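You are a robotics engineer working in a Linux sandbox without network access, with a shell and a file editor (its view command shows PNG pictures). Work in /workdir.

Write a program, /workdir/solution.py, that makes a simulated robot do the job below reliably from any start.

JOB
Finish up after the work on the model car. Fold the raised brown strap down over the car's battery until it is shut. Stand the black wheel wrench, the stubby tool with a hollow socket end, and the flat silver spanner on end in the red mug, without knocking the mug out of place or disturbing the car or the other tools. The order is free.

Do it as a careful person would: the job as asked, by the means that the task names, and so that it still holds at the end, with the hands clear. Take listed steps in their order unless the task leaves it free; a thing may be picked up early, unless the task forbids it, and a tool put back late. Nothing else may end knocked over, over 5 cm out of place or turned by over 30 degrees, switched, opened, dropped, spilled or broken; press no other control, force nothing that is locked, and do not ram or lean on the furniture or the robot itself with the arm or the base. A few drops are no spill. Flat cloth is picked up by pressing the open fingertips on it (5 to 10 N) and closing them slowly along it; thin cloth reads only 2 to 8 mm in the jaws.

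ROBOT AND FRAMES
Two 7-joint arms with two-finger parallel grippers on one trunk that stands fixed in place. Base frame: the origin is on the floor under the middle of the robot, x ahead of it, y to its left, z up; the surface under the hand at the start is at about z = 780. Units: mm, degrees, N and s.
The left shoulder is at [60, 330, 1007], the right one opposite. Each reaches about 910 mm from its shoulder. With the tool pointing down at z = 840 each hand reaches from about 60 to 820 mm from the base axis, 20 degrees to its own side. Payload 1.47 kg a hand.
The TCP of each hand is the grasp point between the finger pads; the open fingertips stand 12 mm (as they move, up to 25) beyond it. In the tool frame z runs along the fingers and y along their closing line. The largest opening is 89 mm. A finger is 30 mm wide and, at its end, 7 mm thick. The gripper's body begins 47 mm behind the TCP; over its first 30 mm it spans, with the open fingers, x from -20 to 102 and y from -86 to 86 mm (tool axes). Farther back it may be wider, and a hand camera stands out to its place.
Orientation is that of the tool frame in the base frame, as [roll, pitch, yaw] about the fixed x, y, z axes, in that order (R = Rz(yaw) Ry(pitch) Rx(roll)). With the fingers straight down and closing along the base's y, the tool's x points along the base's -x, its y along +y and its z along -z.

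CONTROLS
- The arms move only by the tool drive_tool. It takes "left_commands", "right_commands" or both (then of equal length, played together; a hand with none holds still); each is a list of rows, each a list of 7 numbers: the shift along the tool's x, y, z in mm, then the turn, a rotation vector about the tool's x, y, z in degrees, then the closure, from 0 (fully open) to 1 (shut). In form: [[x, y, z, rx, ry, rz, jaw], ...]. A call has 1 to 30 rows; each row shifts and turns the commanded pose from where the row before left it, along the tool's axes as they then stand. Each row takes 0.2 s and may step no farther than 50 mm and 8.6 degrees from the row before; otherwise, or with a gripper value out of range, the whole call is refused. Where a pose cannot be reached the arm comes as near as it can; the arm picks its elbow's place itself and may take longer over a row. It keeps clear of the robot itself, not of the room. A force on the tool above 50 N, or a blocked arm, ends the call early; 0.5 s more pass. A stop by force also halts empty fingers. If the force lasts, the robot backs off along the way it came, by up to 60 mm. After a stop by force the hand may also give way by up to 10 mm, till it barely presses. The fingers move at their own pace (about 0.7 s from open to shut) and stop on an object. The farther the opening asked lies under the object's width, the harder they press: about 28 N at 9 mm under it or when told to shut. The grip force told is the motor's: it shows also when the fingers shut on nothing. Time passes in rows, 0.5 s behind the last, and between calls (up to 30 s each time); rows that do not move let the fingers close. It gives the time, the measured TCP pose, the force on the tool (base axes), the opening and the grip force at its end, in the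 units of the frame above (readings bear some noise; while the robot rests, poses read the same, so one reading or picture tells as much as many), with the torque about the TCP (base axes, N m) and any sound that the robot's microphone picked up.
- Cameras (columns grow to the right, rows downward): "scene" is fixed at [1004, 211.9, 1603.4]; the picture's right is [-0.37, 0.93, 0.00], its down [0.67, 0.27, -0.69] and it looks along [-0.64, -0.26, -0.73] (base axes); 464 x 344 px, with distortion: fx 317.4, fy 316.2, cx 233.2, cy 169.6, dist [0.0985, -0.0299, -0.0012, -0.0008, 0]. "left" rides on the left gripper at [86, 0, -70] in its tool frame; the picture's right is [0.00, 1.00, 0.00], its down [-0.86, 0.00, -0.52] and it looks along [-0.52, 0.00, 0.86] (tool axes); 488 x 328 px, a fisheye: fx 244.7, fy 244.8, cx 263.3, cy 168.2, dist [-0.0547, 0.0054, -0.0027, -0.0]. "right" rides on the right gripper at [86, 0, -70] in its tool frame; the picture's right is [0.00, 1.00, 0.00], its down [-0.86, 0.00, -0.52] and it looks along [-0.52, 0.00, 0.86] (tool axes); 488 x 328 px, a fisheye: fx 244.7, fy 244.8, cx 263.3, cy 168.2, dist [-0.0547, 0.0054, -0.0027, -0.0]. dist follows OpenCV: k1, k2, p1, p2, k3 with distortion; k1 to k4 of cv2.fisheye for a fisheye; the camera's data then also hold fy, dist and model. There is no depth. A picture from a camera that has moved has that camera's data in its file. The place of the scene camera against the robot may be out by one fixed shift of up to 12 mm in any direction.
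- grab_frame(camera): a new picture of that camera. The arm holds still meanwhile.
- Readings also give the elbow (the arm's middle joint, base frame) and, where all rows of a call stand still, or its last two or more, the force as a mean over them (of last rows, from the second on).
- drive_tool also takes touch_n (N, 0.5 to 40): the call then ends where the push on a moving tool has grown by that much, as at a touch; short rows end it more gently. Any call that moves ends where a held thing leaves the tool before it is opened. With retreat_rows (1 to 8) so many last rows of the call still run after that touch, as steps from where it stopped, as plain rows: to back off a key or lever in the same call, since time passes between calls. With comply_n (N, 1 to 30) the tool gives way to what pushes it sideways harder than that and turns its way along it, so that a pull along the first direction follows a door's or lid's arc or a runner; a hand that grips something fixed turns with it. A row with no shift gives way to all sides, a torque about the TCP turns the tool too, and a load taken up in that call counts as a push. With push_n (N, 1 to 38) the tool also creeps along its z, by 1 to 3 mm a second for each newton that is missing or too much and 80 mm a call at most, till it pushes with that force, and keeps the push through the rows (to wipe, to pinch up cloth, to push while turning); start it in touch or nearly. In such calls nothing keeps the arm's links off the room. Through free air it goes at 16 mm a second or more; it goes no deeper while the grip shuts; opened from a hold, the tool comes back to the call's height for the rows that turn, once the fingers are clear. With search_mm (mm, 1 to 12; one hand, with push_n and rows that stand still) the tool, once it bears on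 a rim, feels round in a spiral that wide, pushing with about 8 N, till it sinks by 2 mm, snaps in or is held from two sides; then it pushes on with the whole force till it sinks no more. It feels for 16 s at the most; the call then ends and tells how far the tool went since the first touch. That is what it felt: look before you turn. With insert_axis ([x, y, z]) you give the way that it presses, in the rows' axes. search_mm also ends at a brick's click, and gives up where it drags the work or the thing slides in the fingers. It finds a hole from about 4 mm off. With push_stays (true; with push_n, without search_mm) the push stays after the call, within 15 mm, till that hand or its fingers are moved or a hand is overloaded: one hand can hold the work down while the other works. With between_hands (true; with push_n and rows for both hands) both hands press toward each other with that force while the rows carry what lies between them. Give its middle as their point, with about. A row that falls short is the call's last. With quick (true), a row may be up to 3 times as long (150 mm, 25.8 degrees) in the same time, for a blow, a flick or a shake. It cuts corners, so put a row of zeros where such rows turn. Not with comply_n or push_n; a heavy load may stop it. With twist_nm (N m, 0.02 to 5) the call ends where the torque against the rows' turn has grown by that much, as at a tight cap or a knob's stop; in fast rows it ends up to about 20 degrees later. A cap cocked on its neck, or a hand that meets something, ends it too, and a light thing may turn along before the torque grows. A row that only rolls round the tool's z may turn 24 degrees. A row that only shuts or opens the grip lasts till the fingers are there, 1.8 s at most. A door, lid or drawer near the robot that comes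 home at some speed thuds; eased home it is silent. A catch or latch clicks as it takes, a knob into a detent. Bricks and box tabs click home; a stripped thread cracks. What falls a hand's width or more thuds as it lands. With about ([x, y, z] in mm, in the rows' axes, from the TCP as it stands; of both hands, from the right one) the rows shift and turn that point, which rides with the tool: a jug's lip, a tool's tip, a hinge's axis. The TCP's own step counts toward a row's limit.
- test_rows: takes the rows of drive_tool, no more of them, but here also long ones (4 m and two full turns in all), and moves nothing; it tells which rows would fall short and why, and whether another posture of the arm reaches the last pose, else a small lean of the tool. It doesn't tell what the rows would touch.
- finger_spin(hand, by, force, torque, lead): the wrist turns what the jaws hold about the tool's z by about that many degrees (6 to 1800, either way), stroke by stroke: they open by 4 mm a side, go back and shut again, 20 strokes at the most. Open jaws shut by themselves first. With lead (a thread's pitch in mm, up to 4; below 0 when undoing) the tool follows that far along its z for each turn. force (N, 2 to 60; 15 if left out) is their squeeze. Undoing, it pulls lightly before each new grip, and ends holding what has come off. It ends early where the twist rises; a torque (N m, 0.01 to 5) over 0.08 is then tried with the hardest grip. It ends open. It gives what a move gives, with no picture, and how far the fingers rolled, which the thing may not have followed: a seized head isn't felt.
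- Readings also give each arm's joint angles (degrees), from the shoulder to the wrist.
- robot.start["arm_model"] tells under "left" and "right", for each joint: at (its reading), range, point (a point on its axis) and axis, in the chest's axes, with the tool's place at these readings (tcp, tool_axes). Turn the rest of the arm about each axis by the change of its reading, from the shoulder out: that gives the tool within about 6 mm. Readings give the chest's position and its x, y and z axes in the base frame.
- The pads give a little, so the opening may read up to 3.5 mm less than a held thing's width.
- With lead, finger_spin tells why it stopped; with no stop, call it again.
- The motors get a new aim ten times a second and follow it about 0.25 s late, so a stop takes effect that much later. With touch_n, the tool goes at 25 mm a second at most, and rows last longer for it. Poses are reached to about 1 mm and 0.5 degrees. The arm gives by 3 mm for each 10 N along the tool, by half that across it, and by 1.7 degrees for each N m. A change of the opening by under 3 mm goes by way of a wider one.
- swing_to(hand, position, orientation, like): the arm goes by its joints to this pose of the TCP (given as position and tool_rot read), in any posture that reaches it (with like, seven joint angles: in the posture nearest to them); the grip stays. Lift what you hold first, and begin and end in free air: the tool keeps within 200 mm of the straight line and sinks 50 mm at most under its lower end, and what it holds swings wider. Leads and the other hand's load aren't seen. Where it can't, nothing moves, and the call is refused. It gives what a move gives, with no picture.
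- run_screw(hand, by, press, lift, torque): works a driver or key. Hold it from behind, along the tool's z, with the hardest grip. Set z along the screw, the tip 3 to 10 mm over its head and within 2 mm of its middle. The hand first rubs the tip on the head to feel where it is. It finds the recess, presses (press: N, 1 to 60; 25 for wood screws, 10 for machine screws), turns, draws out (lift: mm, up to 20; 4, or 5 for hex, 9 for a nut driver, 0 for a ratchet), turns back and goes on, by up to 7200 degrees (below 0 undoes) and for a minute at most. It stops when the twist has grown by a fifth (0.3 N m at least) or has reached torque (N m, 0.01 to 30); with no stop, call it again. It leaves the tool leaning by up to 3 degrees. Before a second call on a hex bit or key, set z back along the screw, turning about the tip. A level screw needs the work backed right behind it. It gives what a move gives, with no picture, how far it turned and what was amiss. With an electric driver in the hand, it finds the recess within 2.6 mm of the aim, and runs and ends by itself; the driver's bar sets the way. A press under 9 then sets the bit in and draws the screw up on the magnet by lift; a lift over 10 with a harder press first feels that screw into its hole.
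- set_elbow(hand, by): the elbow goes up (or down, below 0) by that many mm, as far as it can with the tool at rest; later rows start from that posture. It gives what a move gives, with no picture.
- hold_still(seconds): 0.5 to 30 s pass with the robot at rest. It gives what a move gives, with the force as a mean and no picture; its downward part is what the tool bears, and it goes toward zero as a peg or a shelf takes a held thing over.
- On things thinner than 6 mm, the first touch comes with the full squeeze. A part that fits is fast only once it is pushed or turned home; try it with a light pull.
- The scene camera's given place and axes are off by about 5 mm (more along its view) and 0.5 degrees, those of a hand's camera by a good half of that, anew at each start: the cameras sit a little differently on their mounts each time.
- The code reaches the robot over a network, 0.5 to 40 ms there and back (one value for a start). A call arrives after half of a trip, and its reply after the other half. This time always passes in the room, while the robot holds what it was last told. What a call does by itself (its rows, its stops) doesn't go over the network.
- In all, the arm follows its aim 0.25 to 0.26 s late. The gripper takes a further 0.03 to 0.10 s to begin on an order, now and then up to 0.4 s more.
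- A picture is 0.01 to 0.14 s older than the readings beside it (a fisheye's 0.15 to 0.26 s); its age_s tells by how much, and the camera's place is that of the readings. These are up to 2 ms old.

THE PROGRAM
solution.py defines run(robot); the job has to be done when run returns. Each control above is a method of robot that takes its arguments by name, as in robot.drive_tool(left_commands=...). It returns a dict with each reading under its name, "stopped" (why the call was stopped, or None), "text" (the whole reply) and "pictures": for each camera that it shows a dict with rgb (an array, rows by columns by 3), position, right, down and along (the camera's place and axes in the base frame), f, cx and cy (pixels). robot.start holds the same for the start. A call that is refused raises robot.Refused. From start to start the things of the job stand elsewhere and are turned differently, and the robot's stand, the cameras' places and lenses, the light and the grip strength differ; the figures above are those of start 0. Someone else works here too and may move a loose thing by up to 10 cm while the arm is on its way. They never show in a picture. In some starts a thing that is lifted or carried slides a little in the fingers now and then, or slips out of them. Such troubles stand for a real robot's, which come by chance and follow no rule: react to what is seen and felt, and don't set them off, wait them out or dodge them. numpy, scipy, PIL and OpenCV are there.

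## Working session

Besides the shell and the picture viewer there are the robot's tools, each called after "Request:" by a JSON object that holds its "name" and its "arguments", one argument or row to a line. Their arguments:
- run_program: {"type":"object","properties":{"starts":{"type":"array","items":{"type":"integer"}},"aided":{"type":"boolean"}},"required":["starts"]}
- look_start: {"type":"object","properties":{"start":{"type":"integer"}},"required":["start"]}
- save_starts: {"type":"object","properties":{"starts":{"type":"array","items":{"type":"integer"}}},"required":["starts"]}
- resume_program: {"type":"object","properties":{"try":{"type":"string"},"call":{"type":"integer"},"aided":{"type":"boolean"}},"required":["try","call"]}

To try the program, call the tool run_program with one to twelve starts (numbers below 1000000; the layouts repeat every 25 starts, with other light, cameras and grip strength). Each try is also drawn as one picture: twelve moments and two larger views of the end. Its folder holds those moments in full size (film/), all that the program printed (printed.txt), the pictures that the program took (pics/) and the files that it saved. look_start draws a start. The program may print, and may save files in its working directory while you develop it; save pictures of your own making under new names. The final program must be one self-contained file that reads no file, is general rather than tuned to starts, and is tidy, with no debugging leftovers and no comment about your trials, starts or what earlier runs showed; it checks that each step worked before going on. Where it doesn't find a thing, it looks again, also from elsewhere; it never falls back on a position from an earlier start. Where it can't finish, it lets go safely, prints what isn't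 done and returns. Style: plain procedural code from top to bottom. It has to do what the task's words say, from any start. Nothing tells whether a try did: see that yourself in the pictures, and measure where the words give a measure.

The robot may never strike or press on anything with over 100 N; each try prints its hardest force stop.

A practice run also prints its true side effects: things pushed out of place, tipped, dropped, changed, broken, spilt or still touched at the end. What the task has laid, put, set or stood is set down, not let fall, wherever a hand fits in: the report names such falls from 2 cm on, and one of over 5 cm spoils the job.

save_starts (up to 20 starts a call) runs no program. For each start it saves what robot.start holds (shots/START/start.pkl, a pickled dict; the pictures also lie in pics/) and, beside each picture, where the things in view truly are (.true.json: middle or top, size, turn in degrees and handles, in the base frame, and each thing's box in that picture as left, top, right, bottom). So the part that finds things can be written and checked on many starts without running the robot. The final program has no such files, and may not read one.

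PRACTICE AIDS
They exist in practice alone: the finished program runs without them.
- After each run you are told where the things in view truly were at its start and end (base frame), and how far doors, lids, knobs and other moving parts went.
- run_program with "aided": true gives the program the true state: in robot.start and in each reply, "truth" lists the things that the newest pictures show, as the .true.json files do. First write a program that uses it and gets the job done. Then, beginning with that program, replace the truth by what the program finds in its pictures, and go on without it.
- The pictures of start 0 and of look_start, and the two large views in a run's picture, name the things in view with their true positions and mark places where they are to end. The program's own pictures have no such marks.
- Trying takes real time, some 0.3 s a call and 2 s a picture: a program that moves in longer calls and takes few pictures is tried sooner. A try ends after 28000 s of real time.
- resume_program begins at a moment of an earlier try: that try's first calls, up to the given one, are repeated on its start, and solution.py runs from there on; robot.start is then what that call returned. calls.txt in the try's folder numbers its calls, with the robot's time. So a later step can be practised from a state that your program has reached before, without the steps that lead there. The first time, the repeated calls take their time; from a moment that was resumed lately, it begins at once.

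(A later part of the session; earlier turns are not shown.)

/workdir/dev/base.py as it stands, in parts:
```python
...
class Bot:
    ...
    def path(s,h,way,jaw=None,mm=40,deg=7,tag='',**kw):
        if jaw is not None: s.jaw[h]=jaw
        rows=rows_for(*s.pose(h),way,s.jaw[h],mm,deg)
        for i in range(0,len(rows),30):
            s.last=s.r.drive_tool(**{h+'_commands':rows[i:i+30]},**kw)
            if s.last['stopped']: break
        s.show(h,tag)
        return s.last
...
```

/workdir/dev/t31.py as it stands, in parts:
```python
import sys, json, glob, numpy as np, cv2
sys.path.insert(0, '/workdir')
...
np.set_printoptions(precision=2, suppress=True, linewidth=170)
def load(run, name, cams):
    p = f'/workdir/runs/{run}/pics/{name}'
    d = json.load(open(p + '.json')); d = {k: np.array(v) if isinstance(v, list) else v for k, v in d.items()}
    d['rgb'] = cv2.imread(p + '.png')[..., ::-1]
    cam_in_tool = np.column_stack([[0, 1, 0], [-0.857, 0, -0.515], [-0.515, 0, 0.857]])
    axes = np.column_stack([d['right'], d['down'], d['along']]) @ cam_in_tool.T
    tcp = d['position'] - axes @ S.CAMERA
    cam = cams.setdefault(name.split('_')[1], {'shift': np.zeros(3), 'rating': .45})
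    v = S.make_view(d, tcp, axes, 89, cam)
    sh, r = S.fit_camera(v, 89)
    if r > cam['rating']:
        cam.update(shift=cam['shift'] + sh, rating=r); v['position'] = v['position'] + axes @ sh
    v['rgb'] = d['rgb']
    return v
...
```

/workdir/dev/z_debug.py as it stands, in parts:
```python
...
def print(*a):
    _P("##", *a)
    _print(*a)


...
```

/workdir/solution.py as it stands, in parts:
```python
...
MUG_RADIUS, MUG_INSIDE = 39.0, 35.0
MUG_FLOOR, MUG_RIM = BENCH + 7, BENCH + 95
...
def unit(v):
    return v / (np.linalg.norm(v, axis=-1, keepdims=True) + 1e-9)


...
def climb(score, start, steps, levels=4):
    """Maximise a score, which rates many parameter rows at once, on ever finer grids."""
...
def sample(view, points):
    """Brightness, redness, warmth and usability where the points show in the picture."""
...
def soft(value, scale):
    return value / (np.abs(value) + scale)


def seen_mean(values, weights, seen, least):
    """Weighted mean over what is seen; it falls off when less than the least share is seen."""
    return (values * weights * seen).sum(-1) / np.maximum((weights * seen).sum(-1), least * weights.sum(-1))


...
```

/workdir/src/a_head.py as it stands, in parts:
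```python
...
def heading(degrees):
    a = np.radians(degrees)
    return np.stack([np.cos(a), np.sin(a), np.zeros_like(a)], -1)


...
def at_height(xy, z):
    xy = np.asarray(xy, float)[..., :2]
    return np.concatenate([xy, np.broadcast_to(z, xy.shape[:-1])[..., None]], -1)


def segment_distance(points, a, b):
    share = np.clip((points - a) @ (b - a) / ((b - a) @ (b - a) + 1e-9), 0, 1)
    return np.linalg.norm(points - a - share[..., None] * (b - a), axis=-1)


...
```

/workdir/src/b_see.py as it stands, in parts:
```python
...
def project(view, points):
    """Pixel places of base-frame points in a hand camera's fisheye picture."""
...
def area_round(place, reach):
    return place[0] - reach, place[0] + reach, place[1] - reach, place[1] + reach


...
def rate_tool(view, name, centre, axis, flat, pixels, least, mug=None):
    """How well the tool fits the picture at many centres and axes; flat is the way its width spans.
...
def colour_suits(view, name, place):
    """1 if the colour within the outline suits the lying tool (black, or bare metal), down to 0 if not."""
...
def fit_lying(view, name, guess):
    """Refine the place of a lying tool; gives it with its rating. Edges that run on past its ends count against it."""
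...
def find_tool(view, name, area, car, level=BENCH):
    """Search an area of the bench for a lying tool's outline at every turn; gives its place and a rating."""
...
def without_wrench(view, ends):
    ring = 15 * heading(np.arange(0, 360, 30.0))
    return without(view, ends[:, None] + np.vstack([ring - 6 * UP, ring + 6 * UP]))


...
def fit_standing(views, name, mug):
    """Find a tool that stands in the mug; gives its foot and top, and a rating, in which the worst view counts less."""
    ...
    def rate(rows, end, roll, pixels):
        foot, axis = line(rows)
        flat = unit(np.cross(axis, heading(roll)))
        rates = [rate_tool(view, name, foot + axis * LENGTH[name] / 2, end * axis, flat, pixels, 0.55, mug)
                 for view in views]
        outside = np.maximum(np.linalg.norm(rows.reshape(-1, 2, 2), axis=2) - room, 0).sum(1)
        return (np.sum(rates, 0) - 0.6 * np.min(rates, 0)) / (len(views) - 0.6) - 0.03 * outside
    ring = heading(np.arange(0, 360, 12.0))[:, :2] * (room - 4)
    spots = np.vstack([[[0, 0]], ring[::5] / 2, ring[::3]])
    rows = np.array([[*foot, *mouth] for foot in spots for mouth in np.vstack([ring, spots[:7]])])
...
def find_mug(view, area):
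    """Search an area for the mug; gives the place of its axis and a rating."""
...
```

View /tmp/m.png

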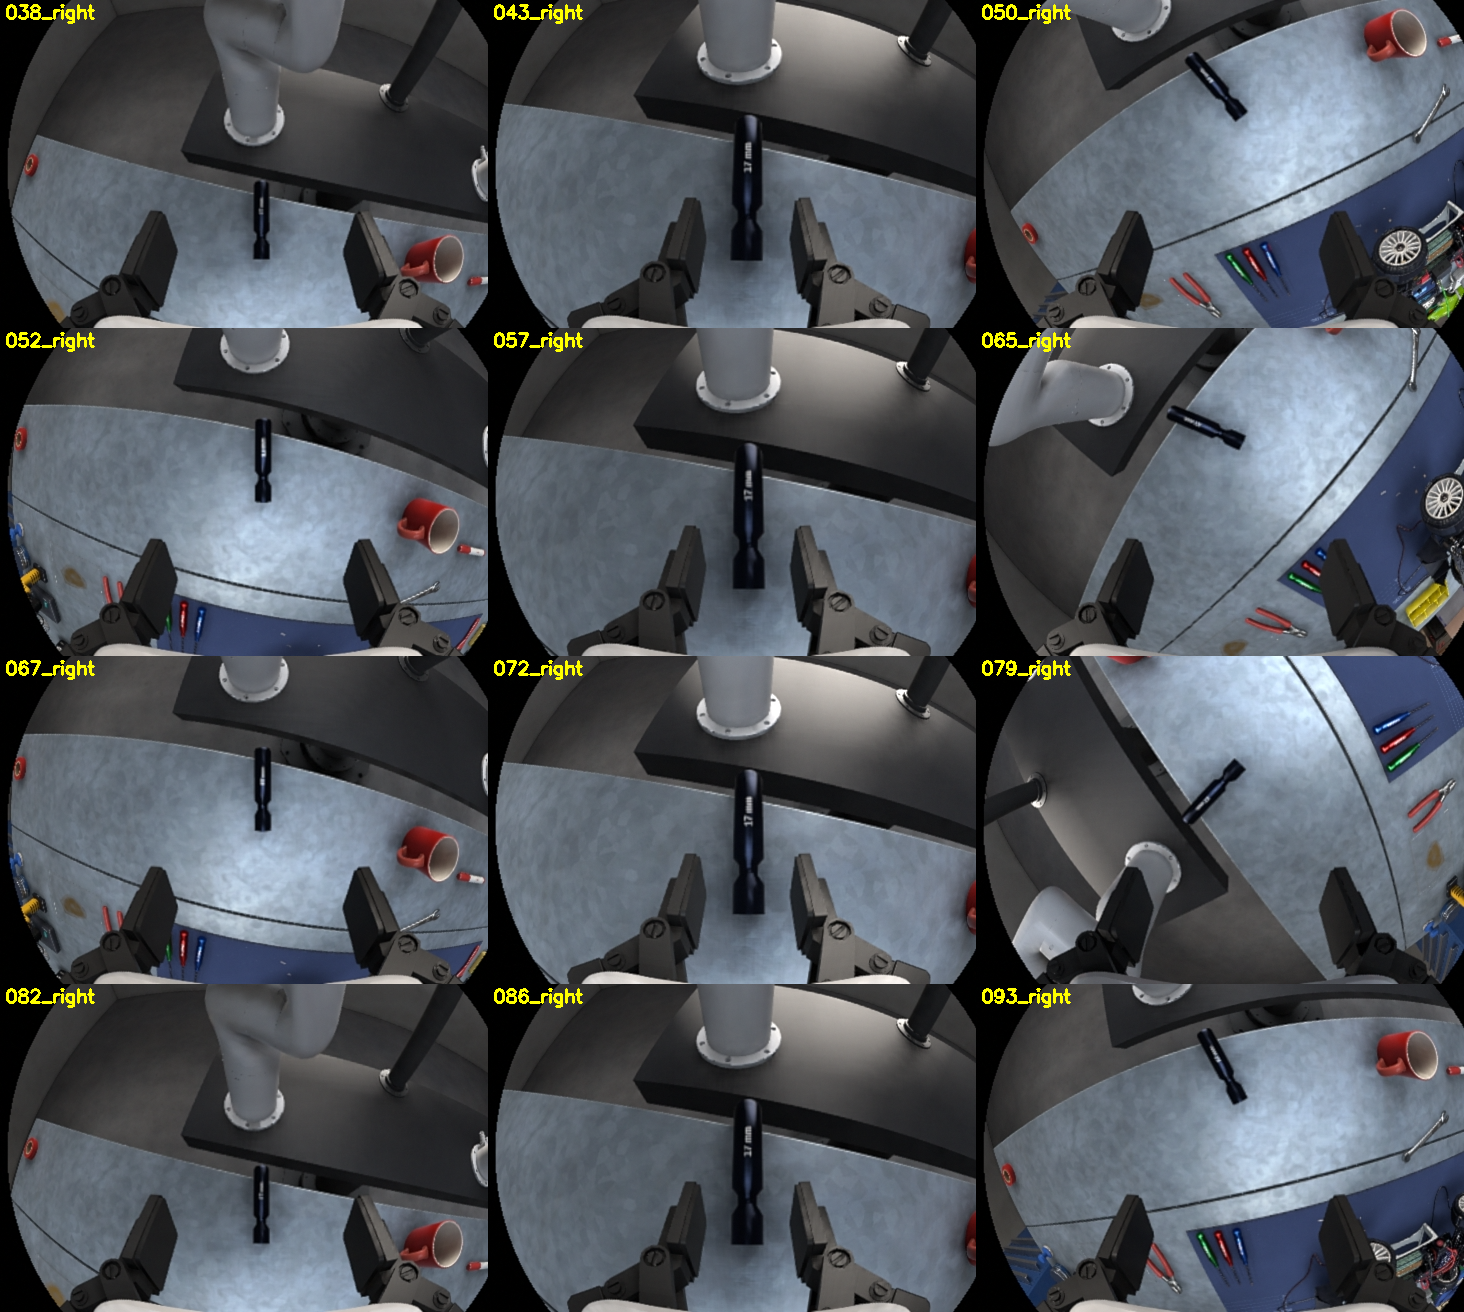

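```bash
cd /workdir/dev && sed -i 's/def load(run, name, cams):/def load(run, name, cams, opening=89):/; s/S.make_view(d, tcp, axes, 89, cam)/S.make_view(d, tcp, axes, opening, cam)/; s/S.fit_camera(v, 89)/S.fit_camera(v, opening)/' t31.py && cat > t32.py <<'E'
from t31 import *
run = '019_start207'; cams = {}
for n in ('000_left', '000_right', '004_right'): load(run, n, cams)
print(cams)
car = np.array([650, -76, 0.0])
for n, op in (('038', 89), ('043', 46), ('050', 89), ('052', 89), ('057', 46), ('072', 46), ('086', 46), ('100', 46), ('103', 46)):
    v = load(run, n + '_right', cams, op)
    p, r = S.find_tool(v, 'wrench', S.area_round([270, -265], 110), car)
    q = np.array([270, -265, -167, 780.0])
    out = []
    for flip in (0, 180):
        q2, r2 = S.fit_lying(v, 'wrench', q + [0, 0, flip, 0])
        raw = S.rate_tool(v, 'wrench', S.at_height(q2[None], 793), S.heading(q2[None, 2]), S.heading(q2[None, 2] + 90), 1.2, .7)[0]
        out.append(f'{q2[:3]} r={r2:.2f} raw={raw:.2f} col={S.colour_suits(v, "wrench", q2):.2f}')
    print(n, p[:3], round(r, 2), '|', ' | '.join(out))
E
python3 t32.py
```

```text
{'left': {'shift': array([0., 0., 0.]), 'rating': 0.45, 'cast': array([-0.09, -0.12], dtype=float32)}, 'right': {'shift': array([ 0.2,  2.1, -1.1]), 'rating': 0.5682302713394165, 'cast': array([-0.1, -0.1], dtype=float32)}}
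038 [ 271.  -264.5  193.5] 0.73 | [ 271.   -264.5  -166.65] r=0.73 raw=0.73 col=1.00 | [ 271.5  -264.     13.35] r=0.59 raw=0.59 col=1.00
043 [ 323.   -253.     13.05] 0.51 | [ 271.5 -265.5 -166.3] r=0.50 raw=0.50 col=1.00 | [ 268.5 -266.    13.7] r=0.41 raw=0.41 col=1.00
050 [ 270.   -265.5   193.15] 0.74 | [ 269.5 -265.5 -167. ] r=0.74 raw=0.74 col=1.00 | [ 270.  -265.5   13. ] r=0.60 raw=0.60 col=1.00
052 [ 270.   -265.5   193.15] 0.76 | [ 270.  -265.5 -167. ] r=0.76 raw=0.76 col=1.00 | [ 271.   -265.     12.65] r=0.61 raw=0.61 col=1.00
057 [ 272.   -266.    193.85] 0.53 | [ 272.  -266.  -166.2] r=0.53 raw=0.53 col=1.00 | [ 269.  -266.5   13. ] r=0.42 raw=0.42 col=1.00
072 [ 271.5  -266.    193.15] 0.55 | [ 271.5 -266.5 -166.3] r=0.55 raw=0.55 col=1.00 | [ 268.5 -267.    12.9] r=0.39 raw=0.39 col=1.00
086 [ 272.  -265.   193.5] 0.55 | [ 272.   -265.   -166.65] r=0.56 raw=0.56 col=1.00 | [ 268.5  -266.     13.35] r=0.37 raw=0.37 col=1.00
100 [ 271.   -265.5   193.85] 0.55 | [ 271.  -265.5 -166.3] r=0.55 raw=0.55 col=1.00 | [ 266.   -266.5    13.25] r=0.35 raw=0.35 col=1.00
103 [ 323.   -252.5    13.15] 0.51 | [ 271.5  -264.5  -166.65] r=0.51 raw=0.51 col=1.00 | [ 271.5  -264.5    13.25] r=0.30 raw=0.30 col=1.00
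```

```bash
cd /workdir; ./MONT 019_start202 83 85 98 142 144 146 149 151 153 228 230 232
```

```text
(no output)
```

View /tmp/m.png

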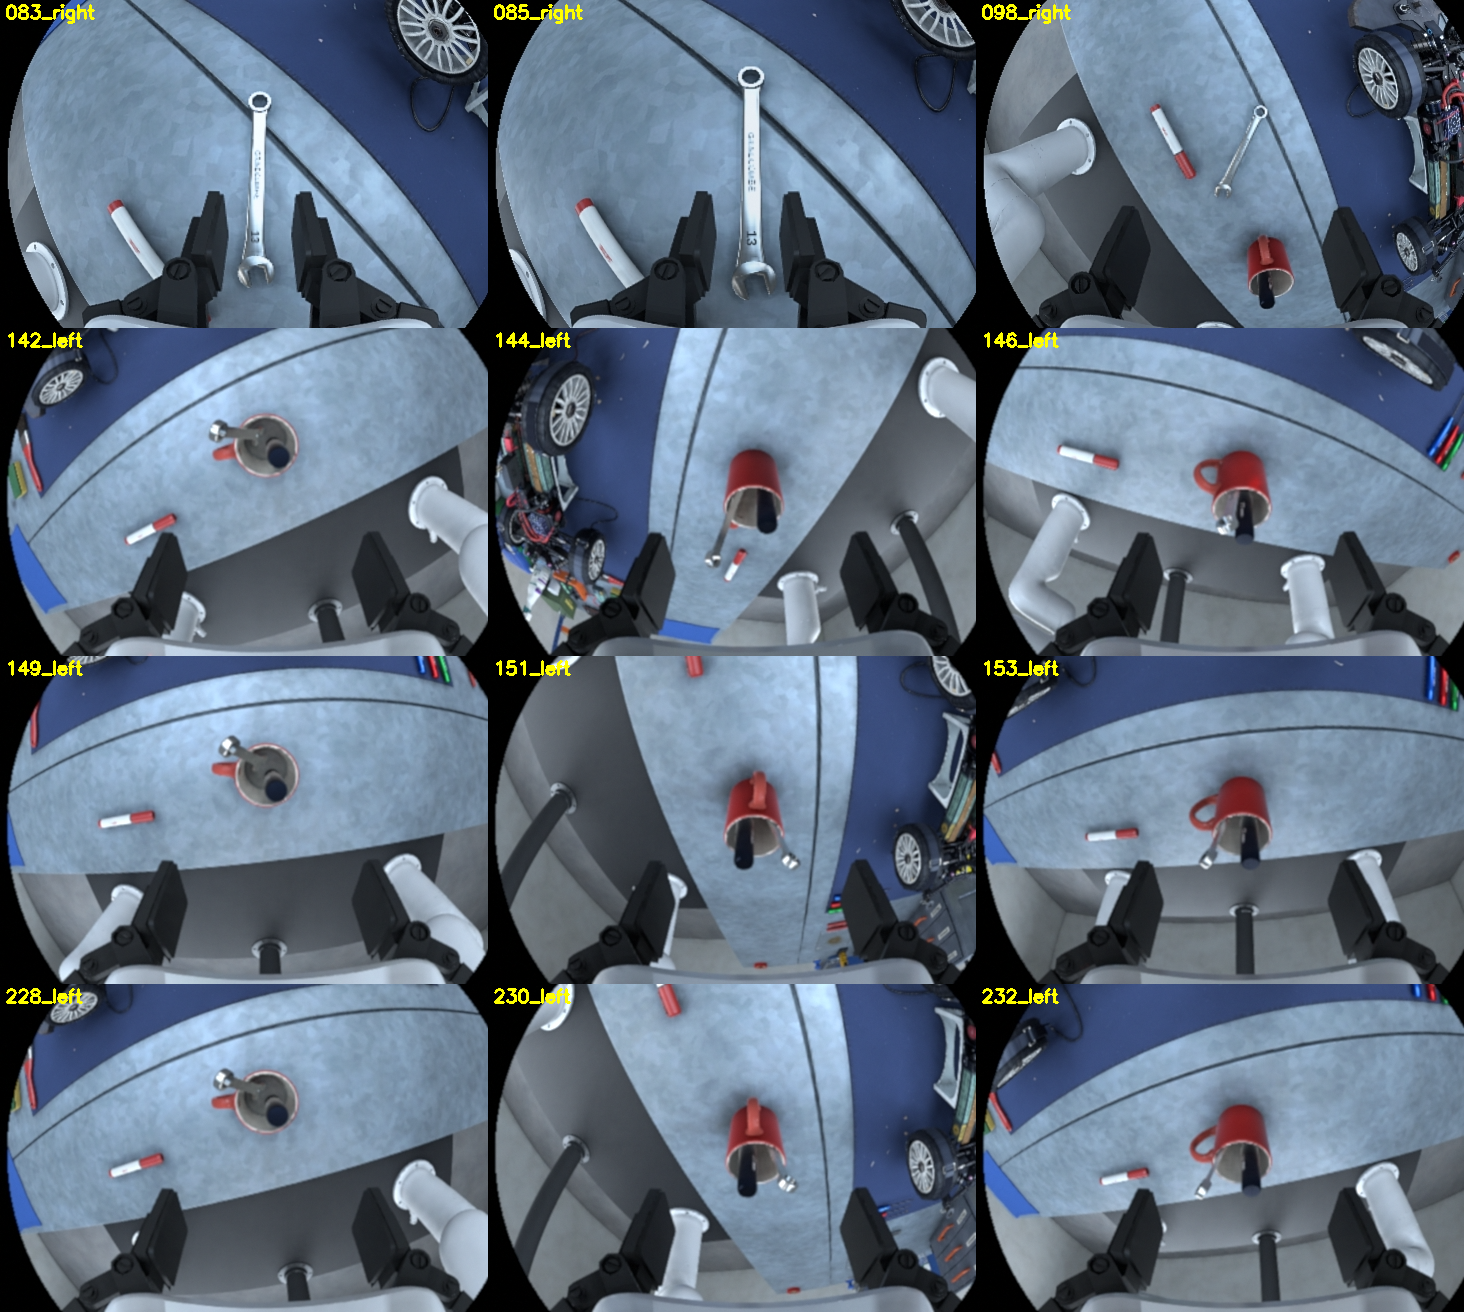

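```bash
cd /workdir/dev && nproc && cat > ds.py <<'E'
from t31 import *
import os, pickle, multiprocessing as mp
def one(rd):
    run = os.path.basename(rd)
    fs = sorted(f for f in glob.glob(rd + '/pics/*.json') if 'scene' not in f and 'true' not in f)
    names = [os.path.basename(f)[:-5] for f in fs]
    z = np.array([json.load(open(f))['position'][2] for f in fs])
    cams = {}
    for h in ('left', 'right'):
        for n in [n for n, zz in zip(names, z) if n.endswith(h) and abs(zz - 1170) < 4 or n == '000_' + h][:4]: load(run, n, cams)
    out = []
    for i in range(len(fs) - 2):
        if abs(z[i] - 1170) < 4 and abs(z[i + 1] - 1105) < 4 and abs(z[i + 2] - 1105) < 4:
            vs = [load(run, n, cams) for n in names[i:i + 3]]
            c = vs[0]['position'][:2]
            mug, r = S.find_mug(vs[0], S.area_round(c, 120))
            if r < .3: continue
            w, rw = S.fit_standing(vs, 'wrench', mug)
            pos = not (z[i:] < 1000).any() and run != '019_start212'
            out.append(dict(run=run, names=names[i:i + 3], views=vs, mug=mug, wrench=w, rw=rw, pos=pos))
    return out
if __name__ == '__main__':
    rds = sorted(d for d in glob.glob('/workdir/runs/01[1-47-9]_*'))
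    with mp.Pool(os.cpu_count()) as p: res = sum(p.map(one, rds), [])
    for d in res:
        for v in d['views']: v['planes'] = v['planes'].astype(np.float16)
    pickle.dump(res, open('/tmp/standing.pkl', 'wb'))
    print(len(res), sum(d['pos'] for d in res), np.sort([round(d['rw'], 2) for d in res])[:25])
E
OMP_NUM_THREADS=1 OPENBLAS_NUM_THREADS=1 timeout 570 python3 ds.py; ls -la /tmp/standing.pkl; free -g | head -2
```

```text
2
174 79 [0.11 0.12 0.29 0.29 0.3  0.3  0.3  0.31 0.32 0.33 0.34 0.35 0.36 0.36 0.36 0.36 0.37 0.37 0.37 0.37 0.37 0.37 0.37 0.38 0.38]
-rw-r--r-- 1 agent agent 919430454 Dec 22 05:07 /tmp/standing.pkl
               total        used        free      shared  buff/cache   available
Mem:               3           0           2           0           1           3
```

```bash
cd /workdir/dev && cat > ds2.py <<'E'
from t31 import *
import pickle
res = pickle.load(open('/tmp/standing.pkl', 'rb'))
for d in res:
    for v in d['views']:
        c = S.project(v, np.r_[d['mug'], 890.0]).round().astype(int)
        x0, y0 = max(c[0] - 110, 0), max(c[1] - 110, 0)
        v['planes'] = v['planes'][y0:y0 + 220, x0:x0 + 220].astype(np.float32); v['rgb'] = v['rgb'][y0:y0 + 220, x0:x0 + 220].copy()
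        v['cx'] -= x0; v['cy'] -= y0
pickle.dump(res, open('/tmp/standing2.pkl', 'wb'))
E
python3 ds2.py; rm /tmp/standing.pkl; ls -la /tmp/standing2.pkl; cat > ev.py <<'E'
from t31 import *
import pickle, multiprocessing as mp, time
DATA = pickle.load(open('/tmp/standing2.pkl', 'rb'))
def masked(d):
    return [S.without_wrench(v, d['wrench']) for v in d['views']] if d['rw'] > .22 else d['views']
def report(rs, tag=''):
    pos = np.array([d['pos'] for d in DATA]); rs = np.array(rs)
    print(tag, 'pos low', np.sort(rs[pos])[:16], 'median', round(np.median(rs[pos]), 2))
    print(tag, 'neg top', -np.sort(-rs[~pos])[:12], 'median', round(np.median(rs[~pos]), 2))
    print('  low:', [(k, DATA[k]['run'][2:]) for k in np.argsort(np.where(pos, rs, 9))[:8]])
    print('  top:', [(k, DATA[k]['run'][2:]) for k in np.argsort(np.where(pos, 9, -rs))[:6]])
def base(k):
    return S.fit_standing(masked(DATA[k]), 'spanner', DATA[k]['mug'])
if __name__ == '__main__':
    t = time.time()
    with mp.Pool(2) as p: out = p.map(base, range(len(DATA)))
    pickle.dump(out, open('/tmp/base.pkl', 'wb'))
    report([r for _, r in out]); print(time.time() - t)
E
OMP_NUM_THREADS=1 OPENBLAS_NUM_THREADS=1 timeout 570 python3 ev.py | sed 's/np.int64//g'
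```

```text
-rw-r--r-- 1 agent agent 480382563 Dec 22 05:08 /tmp/standing2.pkl
```

```bash
cd /workdir/dev && pkill -f ev.py; sed -i 's/^import sys, json, glob, numpy as np, cv2/import sys, json, glob, numpy as np, cv2; cv2.setNumThreads(0)/' t31.py && cat > /tmp/q.py <<'E'
import sys; sys.path.insert(0,'/workdir/dev')
from ev import *
t=time.time(); print(base(3)); print(time.time()-t)
E
OMP_NUM_THREADS=1 OPENBLAS_NUM_THREADS=1 timeout 100 python3 /tmp/q.py; uptime
```

```text
(array([[ 394.57, -104.81,  789.  ],
       [ 445.64,  -45.8 ,  942.28]]), 0.27709779547692037)
6.4237072467803955
 05:17:51 up  6:38,  0 users,  load average: 1.78, 1.88, 1.35
```

```bash
cd /workdir/dev && cat > ev2.py <<'E'
from ev import *
from solution import *
P = dict(scale=0.15, flank=13., head=19., worst=0.0, colw=2.0, inside=0.5, headw=2.0, least=0.4)
for a in sys.argv[1:]:
    k, v = a.split('='); P[k] = float(v)
ALONG = np.arange(22.0, 172.0, 5.0)
def rate_bar(view, foot, axis, mug, spread):
    points = foot[:, None] + ALONG[:, None] * axis[:, None]
    aside = unit(np.cross(axis[:, None], points - view['position']))
    head = ALONG > 148
    offsets = np.where(head[:, None], np.array([-P['head'], P['head'], -6, 0, 6]), np.array([-P['flank'], P['flank'], -3.5, 0, 3.5]))
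    *planes, seen = sample(view, points[:, :, None] + offsets[..., None] * aside[:, :, None])
    planes = np.stack(planes) * np.array([1, P['colw'], P['colw']])[:, None, None, None]
    lo, hi = planes[..., :2].min(-1, keepdims=True), planes[..., :2].max(-1, keepdims=True)
    out = np.linalg.norm(planes[..., 2:] - np.clip(planes[..., 2:], lo, hi), axis=0)
    gain = soft(out, P['scale']); gain = (gain.max(-1) + gain.mean(-1)) / 2
    ray = view['position'] - points
    mouth = np.linalg.norm((points + ray * (MUG_RIM - points[..., 2:]) / ray[..., 2:])[..., :2] - mug, axis=-1)
    seen = seen.all(-1) & (np.abs(mouth - 37) > 5) & ((points[..., 2] > MUG_RIM) | (mouth < 37))
    w = np.where(head, P['headw'], np.where(ALONG < 90, P['inside'], 1.0))
    return seen_mean(gain, w, seen, P['least'])
def fit(views, mug):
    room = MUG_INSIDE - 2
    def line(rows):
        foot = at_height(mug + rows[:, :2], MUG_FLOOR + 2)
        return foot, unit(at_height(mug + rows[:, 2:4], MUG_RIM) - foot)
    def rate(rows):
        rates = np.array([rate_bar(view, *line(rows), mug, 0) for view in views])
        outside = np.maximum(np.linalg.norm(rows.reshape(-1, 2, 2), axis=2) - room, 0).sum(1)
        return (rates.sum(0) + P['worst'] * rates.min(0)) / (len(views) + P['worst']) - 0.03 * outside
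    ring = heading(np.arange(0, 360, 10.0))[:, :2] * (room - 3)
    spots = np.vstack([[[0, 0]], ring[::6] * 0.45, ring[::3] * 0.9])
    rows = np.array([[*foot, *mouth] for foot in spots for mouth in np.vstack([ring, spots[:7]])])
    r = rate(rows)
    found = [climb(rate, rows[k], [4.0, 4.0, 2.0, 2.0], 2) for k in np.argsort(-r)[:2]]
    best, rating = max(found, key=lambda item: item[1])
    foot, axis = line(best[None])
    per = [float(rate_bar(v, foot, axis, mug, 0)[0]) for v in views]
    return np.vstack([foot, foot + axis * 172]), rating, per
def job(k):
    return fit(masked(DATA[k]), DATA[k]['mug'])
if __name__ == '__main__':
    t = time.time()
    with mp.Pool(2) as p: out = p.map(job, range(len(DATA)))
    pickle.dump(out, open('/tmp/new.pkl', 'wb'))
    print(sys.argv[1:], round(time.time() - t)); report([o[1] for o in out])
E
sed -i 's/\[(k, DATA/[(int(k), DATA/g' ev.py; export OMP_NUM_THREADS=1 OPENBLAS_NUM_THREADS=1; timeout 500 python3 ev2.py
```

```text
[] 109
 pos low [0.48 0.49 0.49 0.54 0.55 0.55 0.56 0.57 0.57 0.57 0.57 0.58 0.58 0.59 0.59 0.59] median 0.64
 neg top [0.69 0.66 0.66 0.65 0.63 0.63 0.63 0.6  0.59 0.59 0.58 0.58] median 0.49
  low: [(84, '7_start210'), (63, '4_start112'), (96, '7_start216'), (16, '2_start10'), (110, '9_start202'), (6, '1_start4'), (98, '8_start210'), (46, '3_start23')]
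  top: [(49, '3_start24'), (0, '1_start13'), (172, '9_start223'), (118, '9_start207'), (67, '4_start123'), (45, '3_start23')]
```

```bash
cd /workdir/dev && cat > ov.py <<'E'
from ev import *
out = pickle.load(open('/tmp/new.pkl', 'rb'))
cols = []
for k in map(int, sys.argv[1:]):
    d = DATA[k]; ims = []
    for j, (v, m) in enumerate(zip(d['views'], masked(d))):
        K = 2
        im = np.ascontiguousarray(v['rgb'][..., ::-1]).copy()
        im[m['planes'][..., 3] < .5, 0] = 160
        im = cv2.resize(cv2.copyMakeBorder(im, 0, 220 - im.shape[0], 0, 220 - im.shape[1], 0), None, fx=K, fy=K, interpolation=cv2.INTER_CUBIC)
        for q in S.project(v, np.linspace(*out[k][0], 8)): cv2.circle(im, tuple(((q + .5) * K).astype(int)), 1, (0, 255, 0), -1)
        im = im[90:370, 100:340].copy()
        cv2.putText(im, f"{k} {'P' if d['pos'] else 'n'} {out[k][1]:.2f} {out[k][2][j]:.2f}", (3, 14), 0, .5, (0, 255, 255), 1)
        ims.append(im)
    cols.append(np.vstack(ims))
cv2.imwrite('/tmp/m.png', np.hstack(cols))
E
python3 ov.py 49 0 172 118 84 63
```

```text
(no output)
```

View /tmp/m.png

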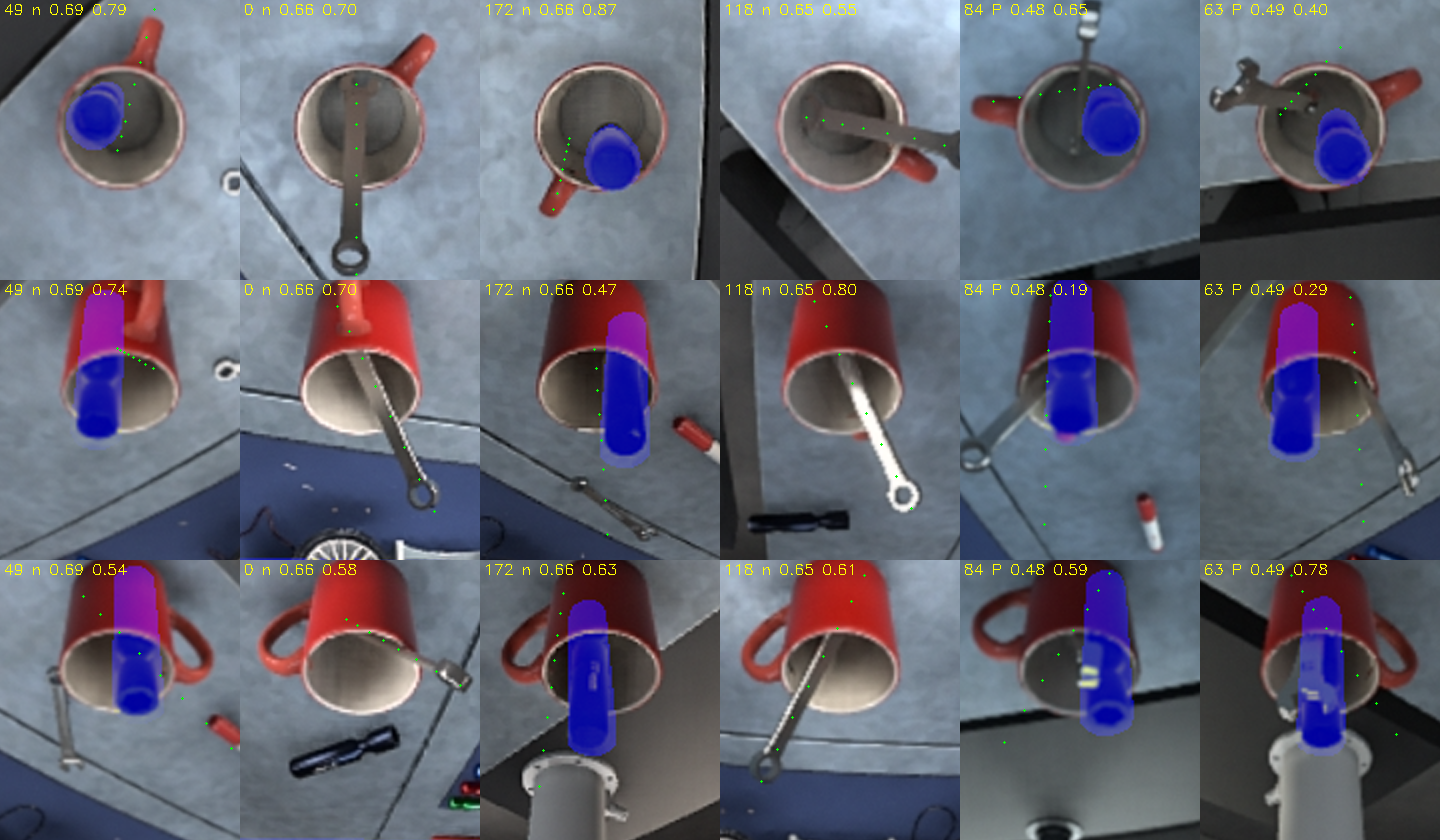

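```bash
cd /workdir/dev && python3 - <<'E'
s=open('ev.py').read()
s=s.replace("def masked(d):","for k in (0, 118): DATA[k]['pos'] = True\ndef masked(d):")
open('ev.py','w').write(s)
s=open('ev2.py').read()
s=s.replace("least=0.4)","least=0.4, dead=0.08, rim=7., redmax=0.55)")
s=s.replace("gain = soft(out, P['scale']); gain","gain = soft(np.maximum(out - P['dead'], 0), P['scale']) * np.clip((P['redmax'] - planes[1][..., 2:] / P['colw']) / 0.25, 0, 1); gain")
s=s.replace("np.abs(mouth - 37) > 5","np.abs(mouth - 37) > P['rim']")
open('ev2.py','w').write(s)
E
export OMP_NUM_THREADS=1 OPENBLAS_NUM_THREADS=1; timeout 500 python3 ev2.py;  timeout 500 python3 ev2.py least=0.6 worst=0.5
```

```text
[] 101
 pos low [0.37 0.37 0.38 0.39 0.39 0.4  0.4  0.41 0.42 0.43 0.43 0.43 0.44 0.44 0.46 0.46] median 0.56
 neg top [0.49 0.47 0.46 0.44 0.44 0.44 0.43 0.43 0.43 0.42 0.42 0.41] median 0.33
  low: [(9, '1_start6'), (47, '3_start23'), (84, '7_start210'), (46, '3_start23'), (63, '4_start112'), (16, '2_start10'), (96, '7_start216'), (85, '7_start210')]
  top: [(61, '4_start112'), (172, '9_start223'), (45, '3_start23'), (140, '9_start212'), (144, '9_start212'), (67, '4_start123')]
['least=0.6', 'worst=0.5'] 98
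 pos low [0.3  0.3  0.31 0.32 0.33 0.33 0.34 0.35 0.35 0.35 0.36 0.37 0.37 0.38 0.39 0.4 ] median 0.5
 neg top [0.39 0.37 0.36 0.36 0.35 0.35 0.35 0.35 0.34 0.33 0.33 0.32] median 0.24
  low: [(9, '1_start6'), (47, '3_start23'), (84, '7_start210'), (6, '1_start4'), (46, '3_start23'), (85, '7_start210'), (16, '2_start10'), (63, '4_start112')]
  top: [(61, '4_start112'), (139, '9_start212'), (140, '9_start212'), (158, '9_start212'), (128, '9_start212'), (144, '9_start212')]
```

```bash
cd /workdir/dev && python3 ov.py 61 139 140 158 128 144 && cp /tmp/m.png /tmp/m1.png && python3 ov.py 9 47 6 46 85 16 && python3 -c "
import cv2,numpy as np
cv2.imwrite('/tmp/m.png',np.vstack([cv2.imread('/tmp/m1.png'),cv2.imread('/tmp/m.png')]))"
```

```text
(no output)
```

View /tmp/m.png

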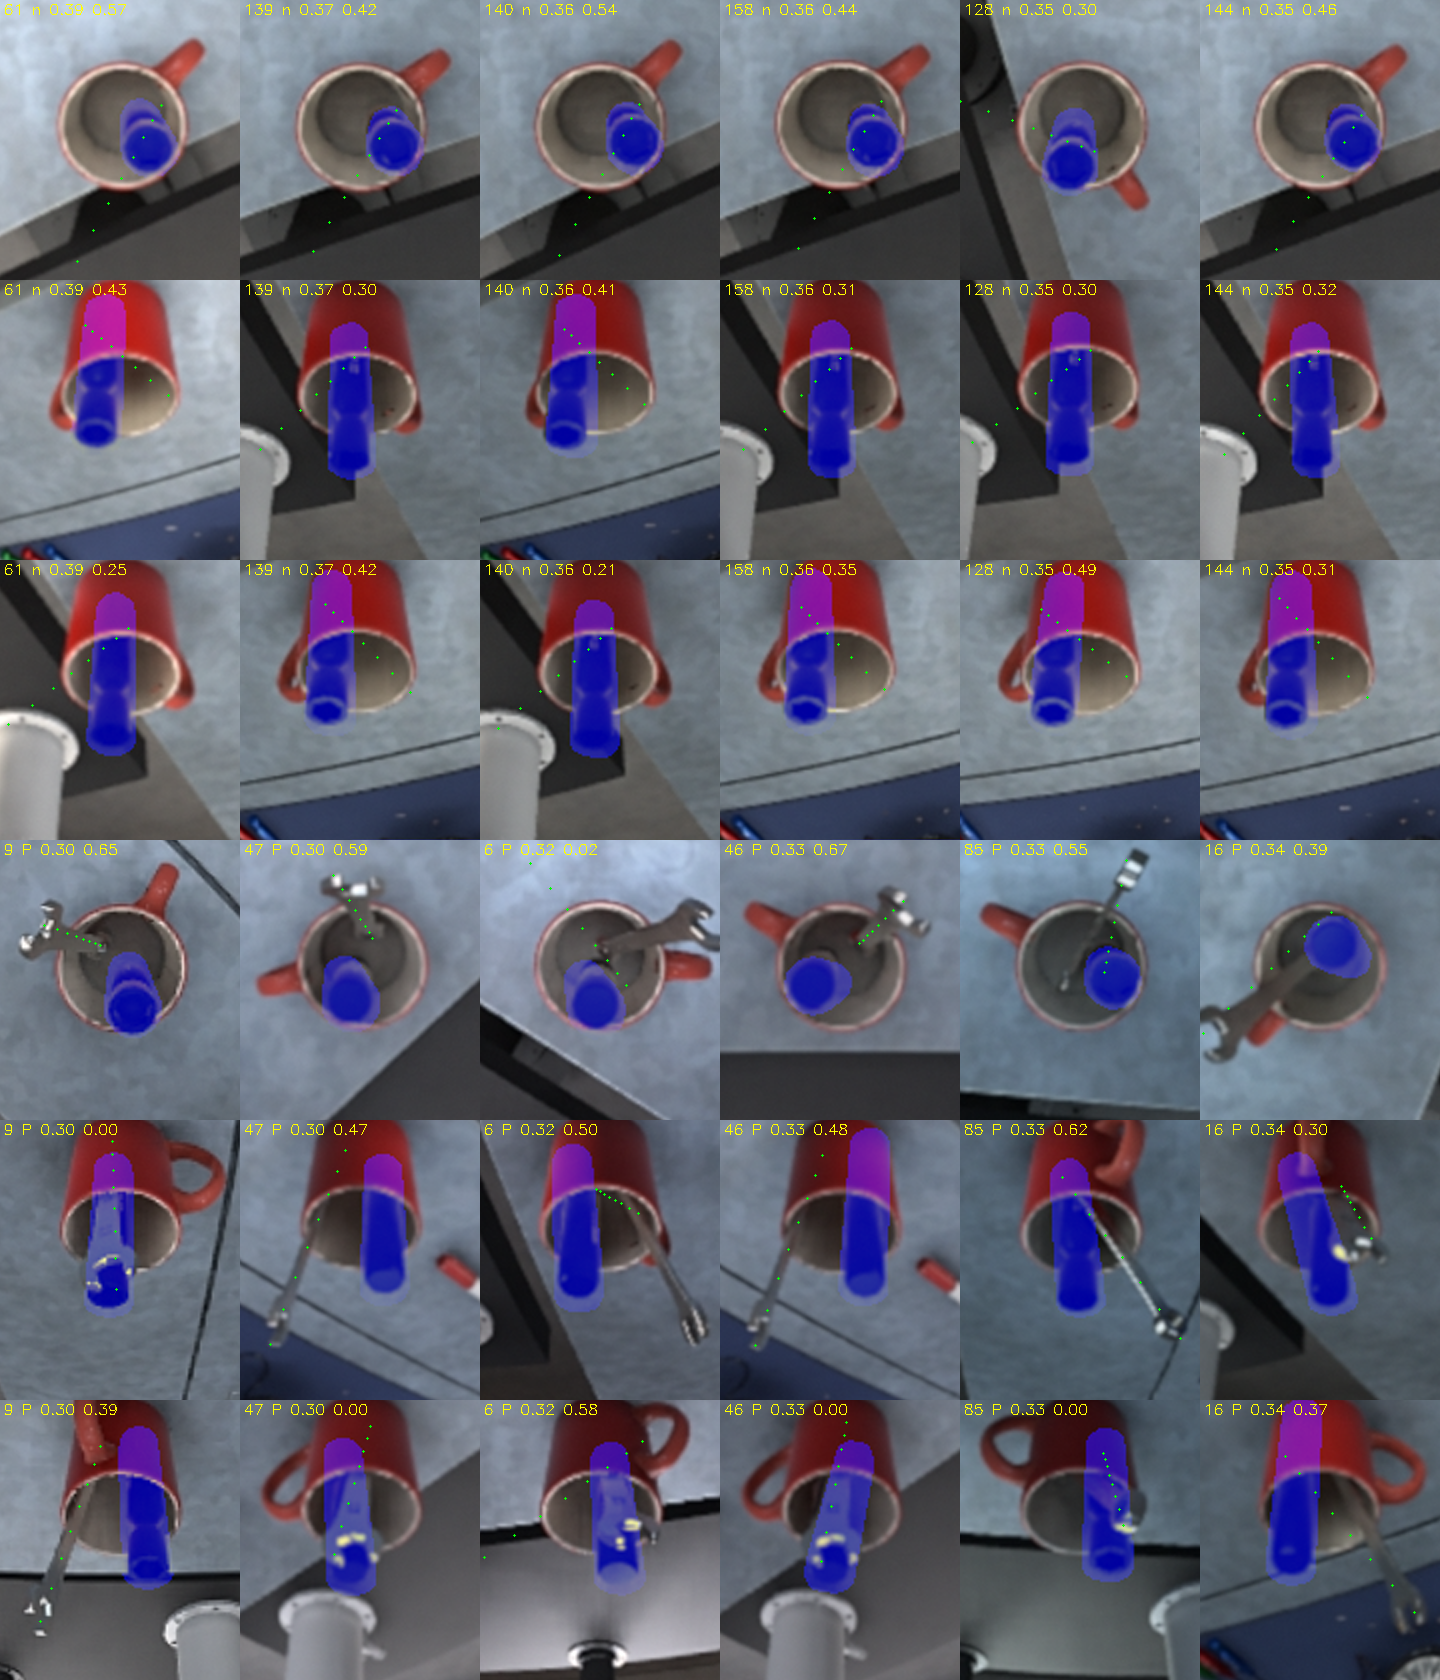

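```bash
cd /workdir/dev && python3 - <<'E'
s=open('ev2.py').read()
s=s.replace("    return seen_mean(gain, w, seen, P['least'])","    share = (w * seen).sum(-1) / w.sum()\n    return (gain * w * seen).sum(-1) / w.sum() / (share + 1e-6), share")
s=s.replace("def fit(views, mug):","def fit(views, mug, wrench=None):")
s=s.replace("""        rates = np.array([rate_bar(view, *line(rows), mug, 0) for view in views])
""","""        foot, axis = line(rows)
        rates, shares = np.array([rate_bar(view, foot, axis, mug, 0) for view in views]).transpose(1, 0, 2)
        w = np.minimum(shares, P['full'])
        pooled = ((w * rates ** P['pow']).sum(0) / np.maximum(w.sum(0), P['least'] * P['full'] * len(views))) ** (1 / P['pow'])
        if wrench is not None:
            gap = segment_distance(foot[:, None] + np.linspace(0, 130, 14)[:, None] * axis[:, None], *wrench).min(1)
            pooled -= 0.03 * np.maximum(P['apart'] - gap, 0)
""")
s=s.replace("return (rates.sum(0) + P['worst'] * rates.min(0)) / (len(views) + P['worst']) - 0.03 * outside","return pooled - 0.03 * outside")
s=s.replace("per = [float(rate_bar(v, foot, axis, mug, 0)[0]) for v in views]","per = [float(rate_bar(v, foot, axis, mug, 0)[0][0]) for v in views]")
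s=s.replace("least=0.4,","least=0.65, full=0.5, pow=0.5, apart=11.,")
s=s.replace("DATA[k]['mug'])\nif","DATA[k]['mug'], DATA[k]['wrench'] if DATA[k]['rw'] > .22 else None)\nif")
open('ev2.py','w').write(s)
E
export OMP_NUM_THREADS=1 OPENBLAS_NUM_THREADS=1; timeout 500 python3 ev2.py;  timeout 500 python3 ev2.py headw=1 inside=0.7;  timeout 500 python3 ev2.py headw=1 inside=0.7 dead=0.04 scale=0.1 full=0.7 least=0.6
```

```text
[] 100
 pos low [0.51 0.53 0.54 0.54 0.54 0.55 0.55 0.55 0.56 0.56 0.56 0.56 0.56 0.56 0.56 0.56] median 0.62
 neg top [0.53 0.51 0.51 0.5  0.5  0.49 0.48 0.47 0.47 0.47 0.46 0.46] median 0.33
  low: [(116, '9_start205'), (9, '1_start6'), (68, '4_start123'), (106, '9_start202'), (107, '9_start202'), (85, '7_start210'), (47, '3_start23'), (35, '3_start18')]
  top: [(67, '4_start123'), (145, '9_start212'), (34, '3_start18'), (172, '9_start223'), (152, '9_start212'), (61, '4_start112')]
['headw=1', 'inside=0.7'] 96
 pos low [0.46 0.47 0.47 0.48 0.52 0.53 0.53 0.54 0.54 0.54 0.54 0.54 0.54 0.54 0.55 0.55] median 0.61
 neg top [0.43 0.43 0.43 0.42 0.41 0.41 0.41 0.39 0.39 0.38 0.38 0.38] median 0.29
  low: [(27, '2_start16'), (116, '9_start205'), (110, '9_start202'), (84, '7_start210'), (106, '9_start202'), (107, '9_start202'), (16, '2_start10'), (115, '9_start205')]
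  top: [(34, '3_start18'), (75, '7_start206'), (67, '4_start123'), (18, '2_start11'), (120, '9_start212'), (78, '7_start208')]
['headw=1', 'inside=0.7', 'dead=0.04', 'scale=0.1', 'full=0.7', 'least=0.6'] 106
 pos low [0.56 0.58 0.59 0.6  0.6  0.61 0.61 0.61 0.63 0.63 0.63 0.63 0.64 0.64 0.64 0.64] median 0.71
 neg top [0.57 0.56 0.56 0.54 0.51 0.51 0.51 0.5  0.5  0.49 0.48 0.48] median 0.38
  low: [(84, '7_start210'), (27, '2_start16'), (47, '3_start23'), (85, '7_start210'), (110, '9_start202'), (9, '1_start6'), (83, '7_start210'), (116, '9_start205')]
  top: [(75, '7_start206'), (18, '2_start11'), (162, '9_start218'), (78, '7_start208'), (164, '9_start219'), (67, '4_start123')]
```

```bash
cd /workdir/dev; export OMP_NUM_THREADS=1 OPENBLAS_NUM_THREADS=1; timeout 500 python3 ev2.py headw=0.6 inside=0.7 pow=0.3 dead=0.1;  timeout 500 python3 ev2.py headw=1 inside=0.7 pow=0.3 dead=0.12 scale=0.08 least=0.75; timeout 500 python3 ev2.py headw=1 inside=0.7 pow=0.3 flank=11 head=17; python3 ov.py 34 75 67 18 120 78
```

```text
['headw=0.6', 'inside=0.7', 'pow=0.3', 'dead=0.1'] 105
 pos low [0.39 0.42 0.43 0.45 0.46 0.47 0.47 0.48 0.49 0.49 0.49 0.5  0.5  0.5  0.5  0.51] median 0.58
 neg top [0.4  0.4  0.39 0.39 0.36 0.35 0.34 0.33 0.33 0.33 0.33 0.33] median 0.25
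  low: [(110, '9_start202'), (27, '2_start16'), (84, '7_start210'), (116, '9_start205'), (16, '2_start10'), (6, '1_start4'), (106, '9_start202'), (3, '1_start3')]
  top: [(18, '2_start11'), (162, '9_start218'), (75, '7_start206'), (78, '7_start208'), (164, '9_start219'), (61, '4_start112')]
['headw=1', 'inside=0.7', 'pow=0.3', 'dead=0.12', 'scale=0.08', 'least=0.75'] 106
 pos low [0.35 0.38 0.39 0.39 0.4  0.4  0.41 0.44 0.44 0.44 0.45 0.46 0.48 0.49 0.49 0.51] median 0.64
 neg top [0.46 0.44 0.44 0.42 0.41 0.4  0.4  0.39 0.38 0.38 0.37 0.37] median 0.27
  low: [(84, '7_start210'), (6, '1_start4'), (9, '1_start6'), (16, '2_start10'), (47, '3_start23'), (85, '7_start210'), (63, '4_start112'), (46, '3_start23')]
  top: [(18, '2_start11'), (61, '4_start112'), (78, '7_start208'), (139, '9_start212'), (162, '9_start218'), (164, '9_start219')]
['headw=1', 'inside=0.7', 'pow=0.3', 'flank=11', 'head=17'] 103
 pos low [0.43 0.48 0.48 0.48 0.49 0.49 0.5  0.51 0.51 0.54 0.54 0.54 0.54 0.54 0.54 0.54] median 0.6
 neg top [0.41 0.39 0.39 0.37 0.36 0.35 0.35 0.34 0.34 0.34 0.33 0.33] median 0.24
  low: [(16, '2_start10'), (17, '2_start10'), (110, '9_start202'), (84, '7_start210'), (116, '9_start205'), (9, '1_start6'), (35, '3_start18'), (106, '9_start202')]
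  top: [(18, '2_start11'), (78, '7_start208'), (34, '3_start18'), (75, '7_start206'), (61, '4_start112'), (159, '9_start212')]
```

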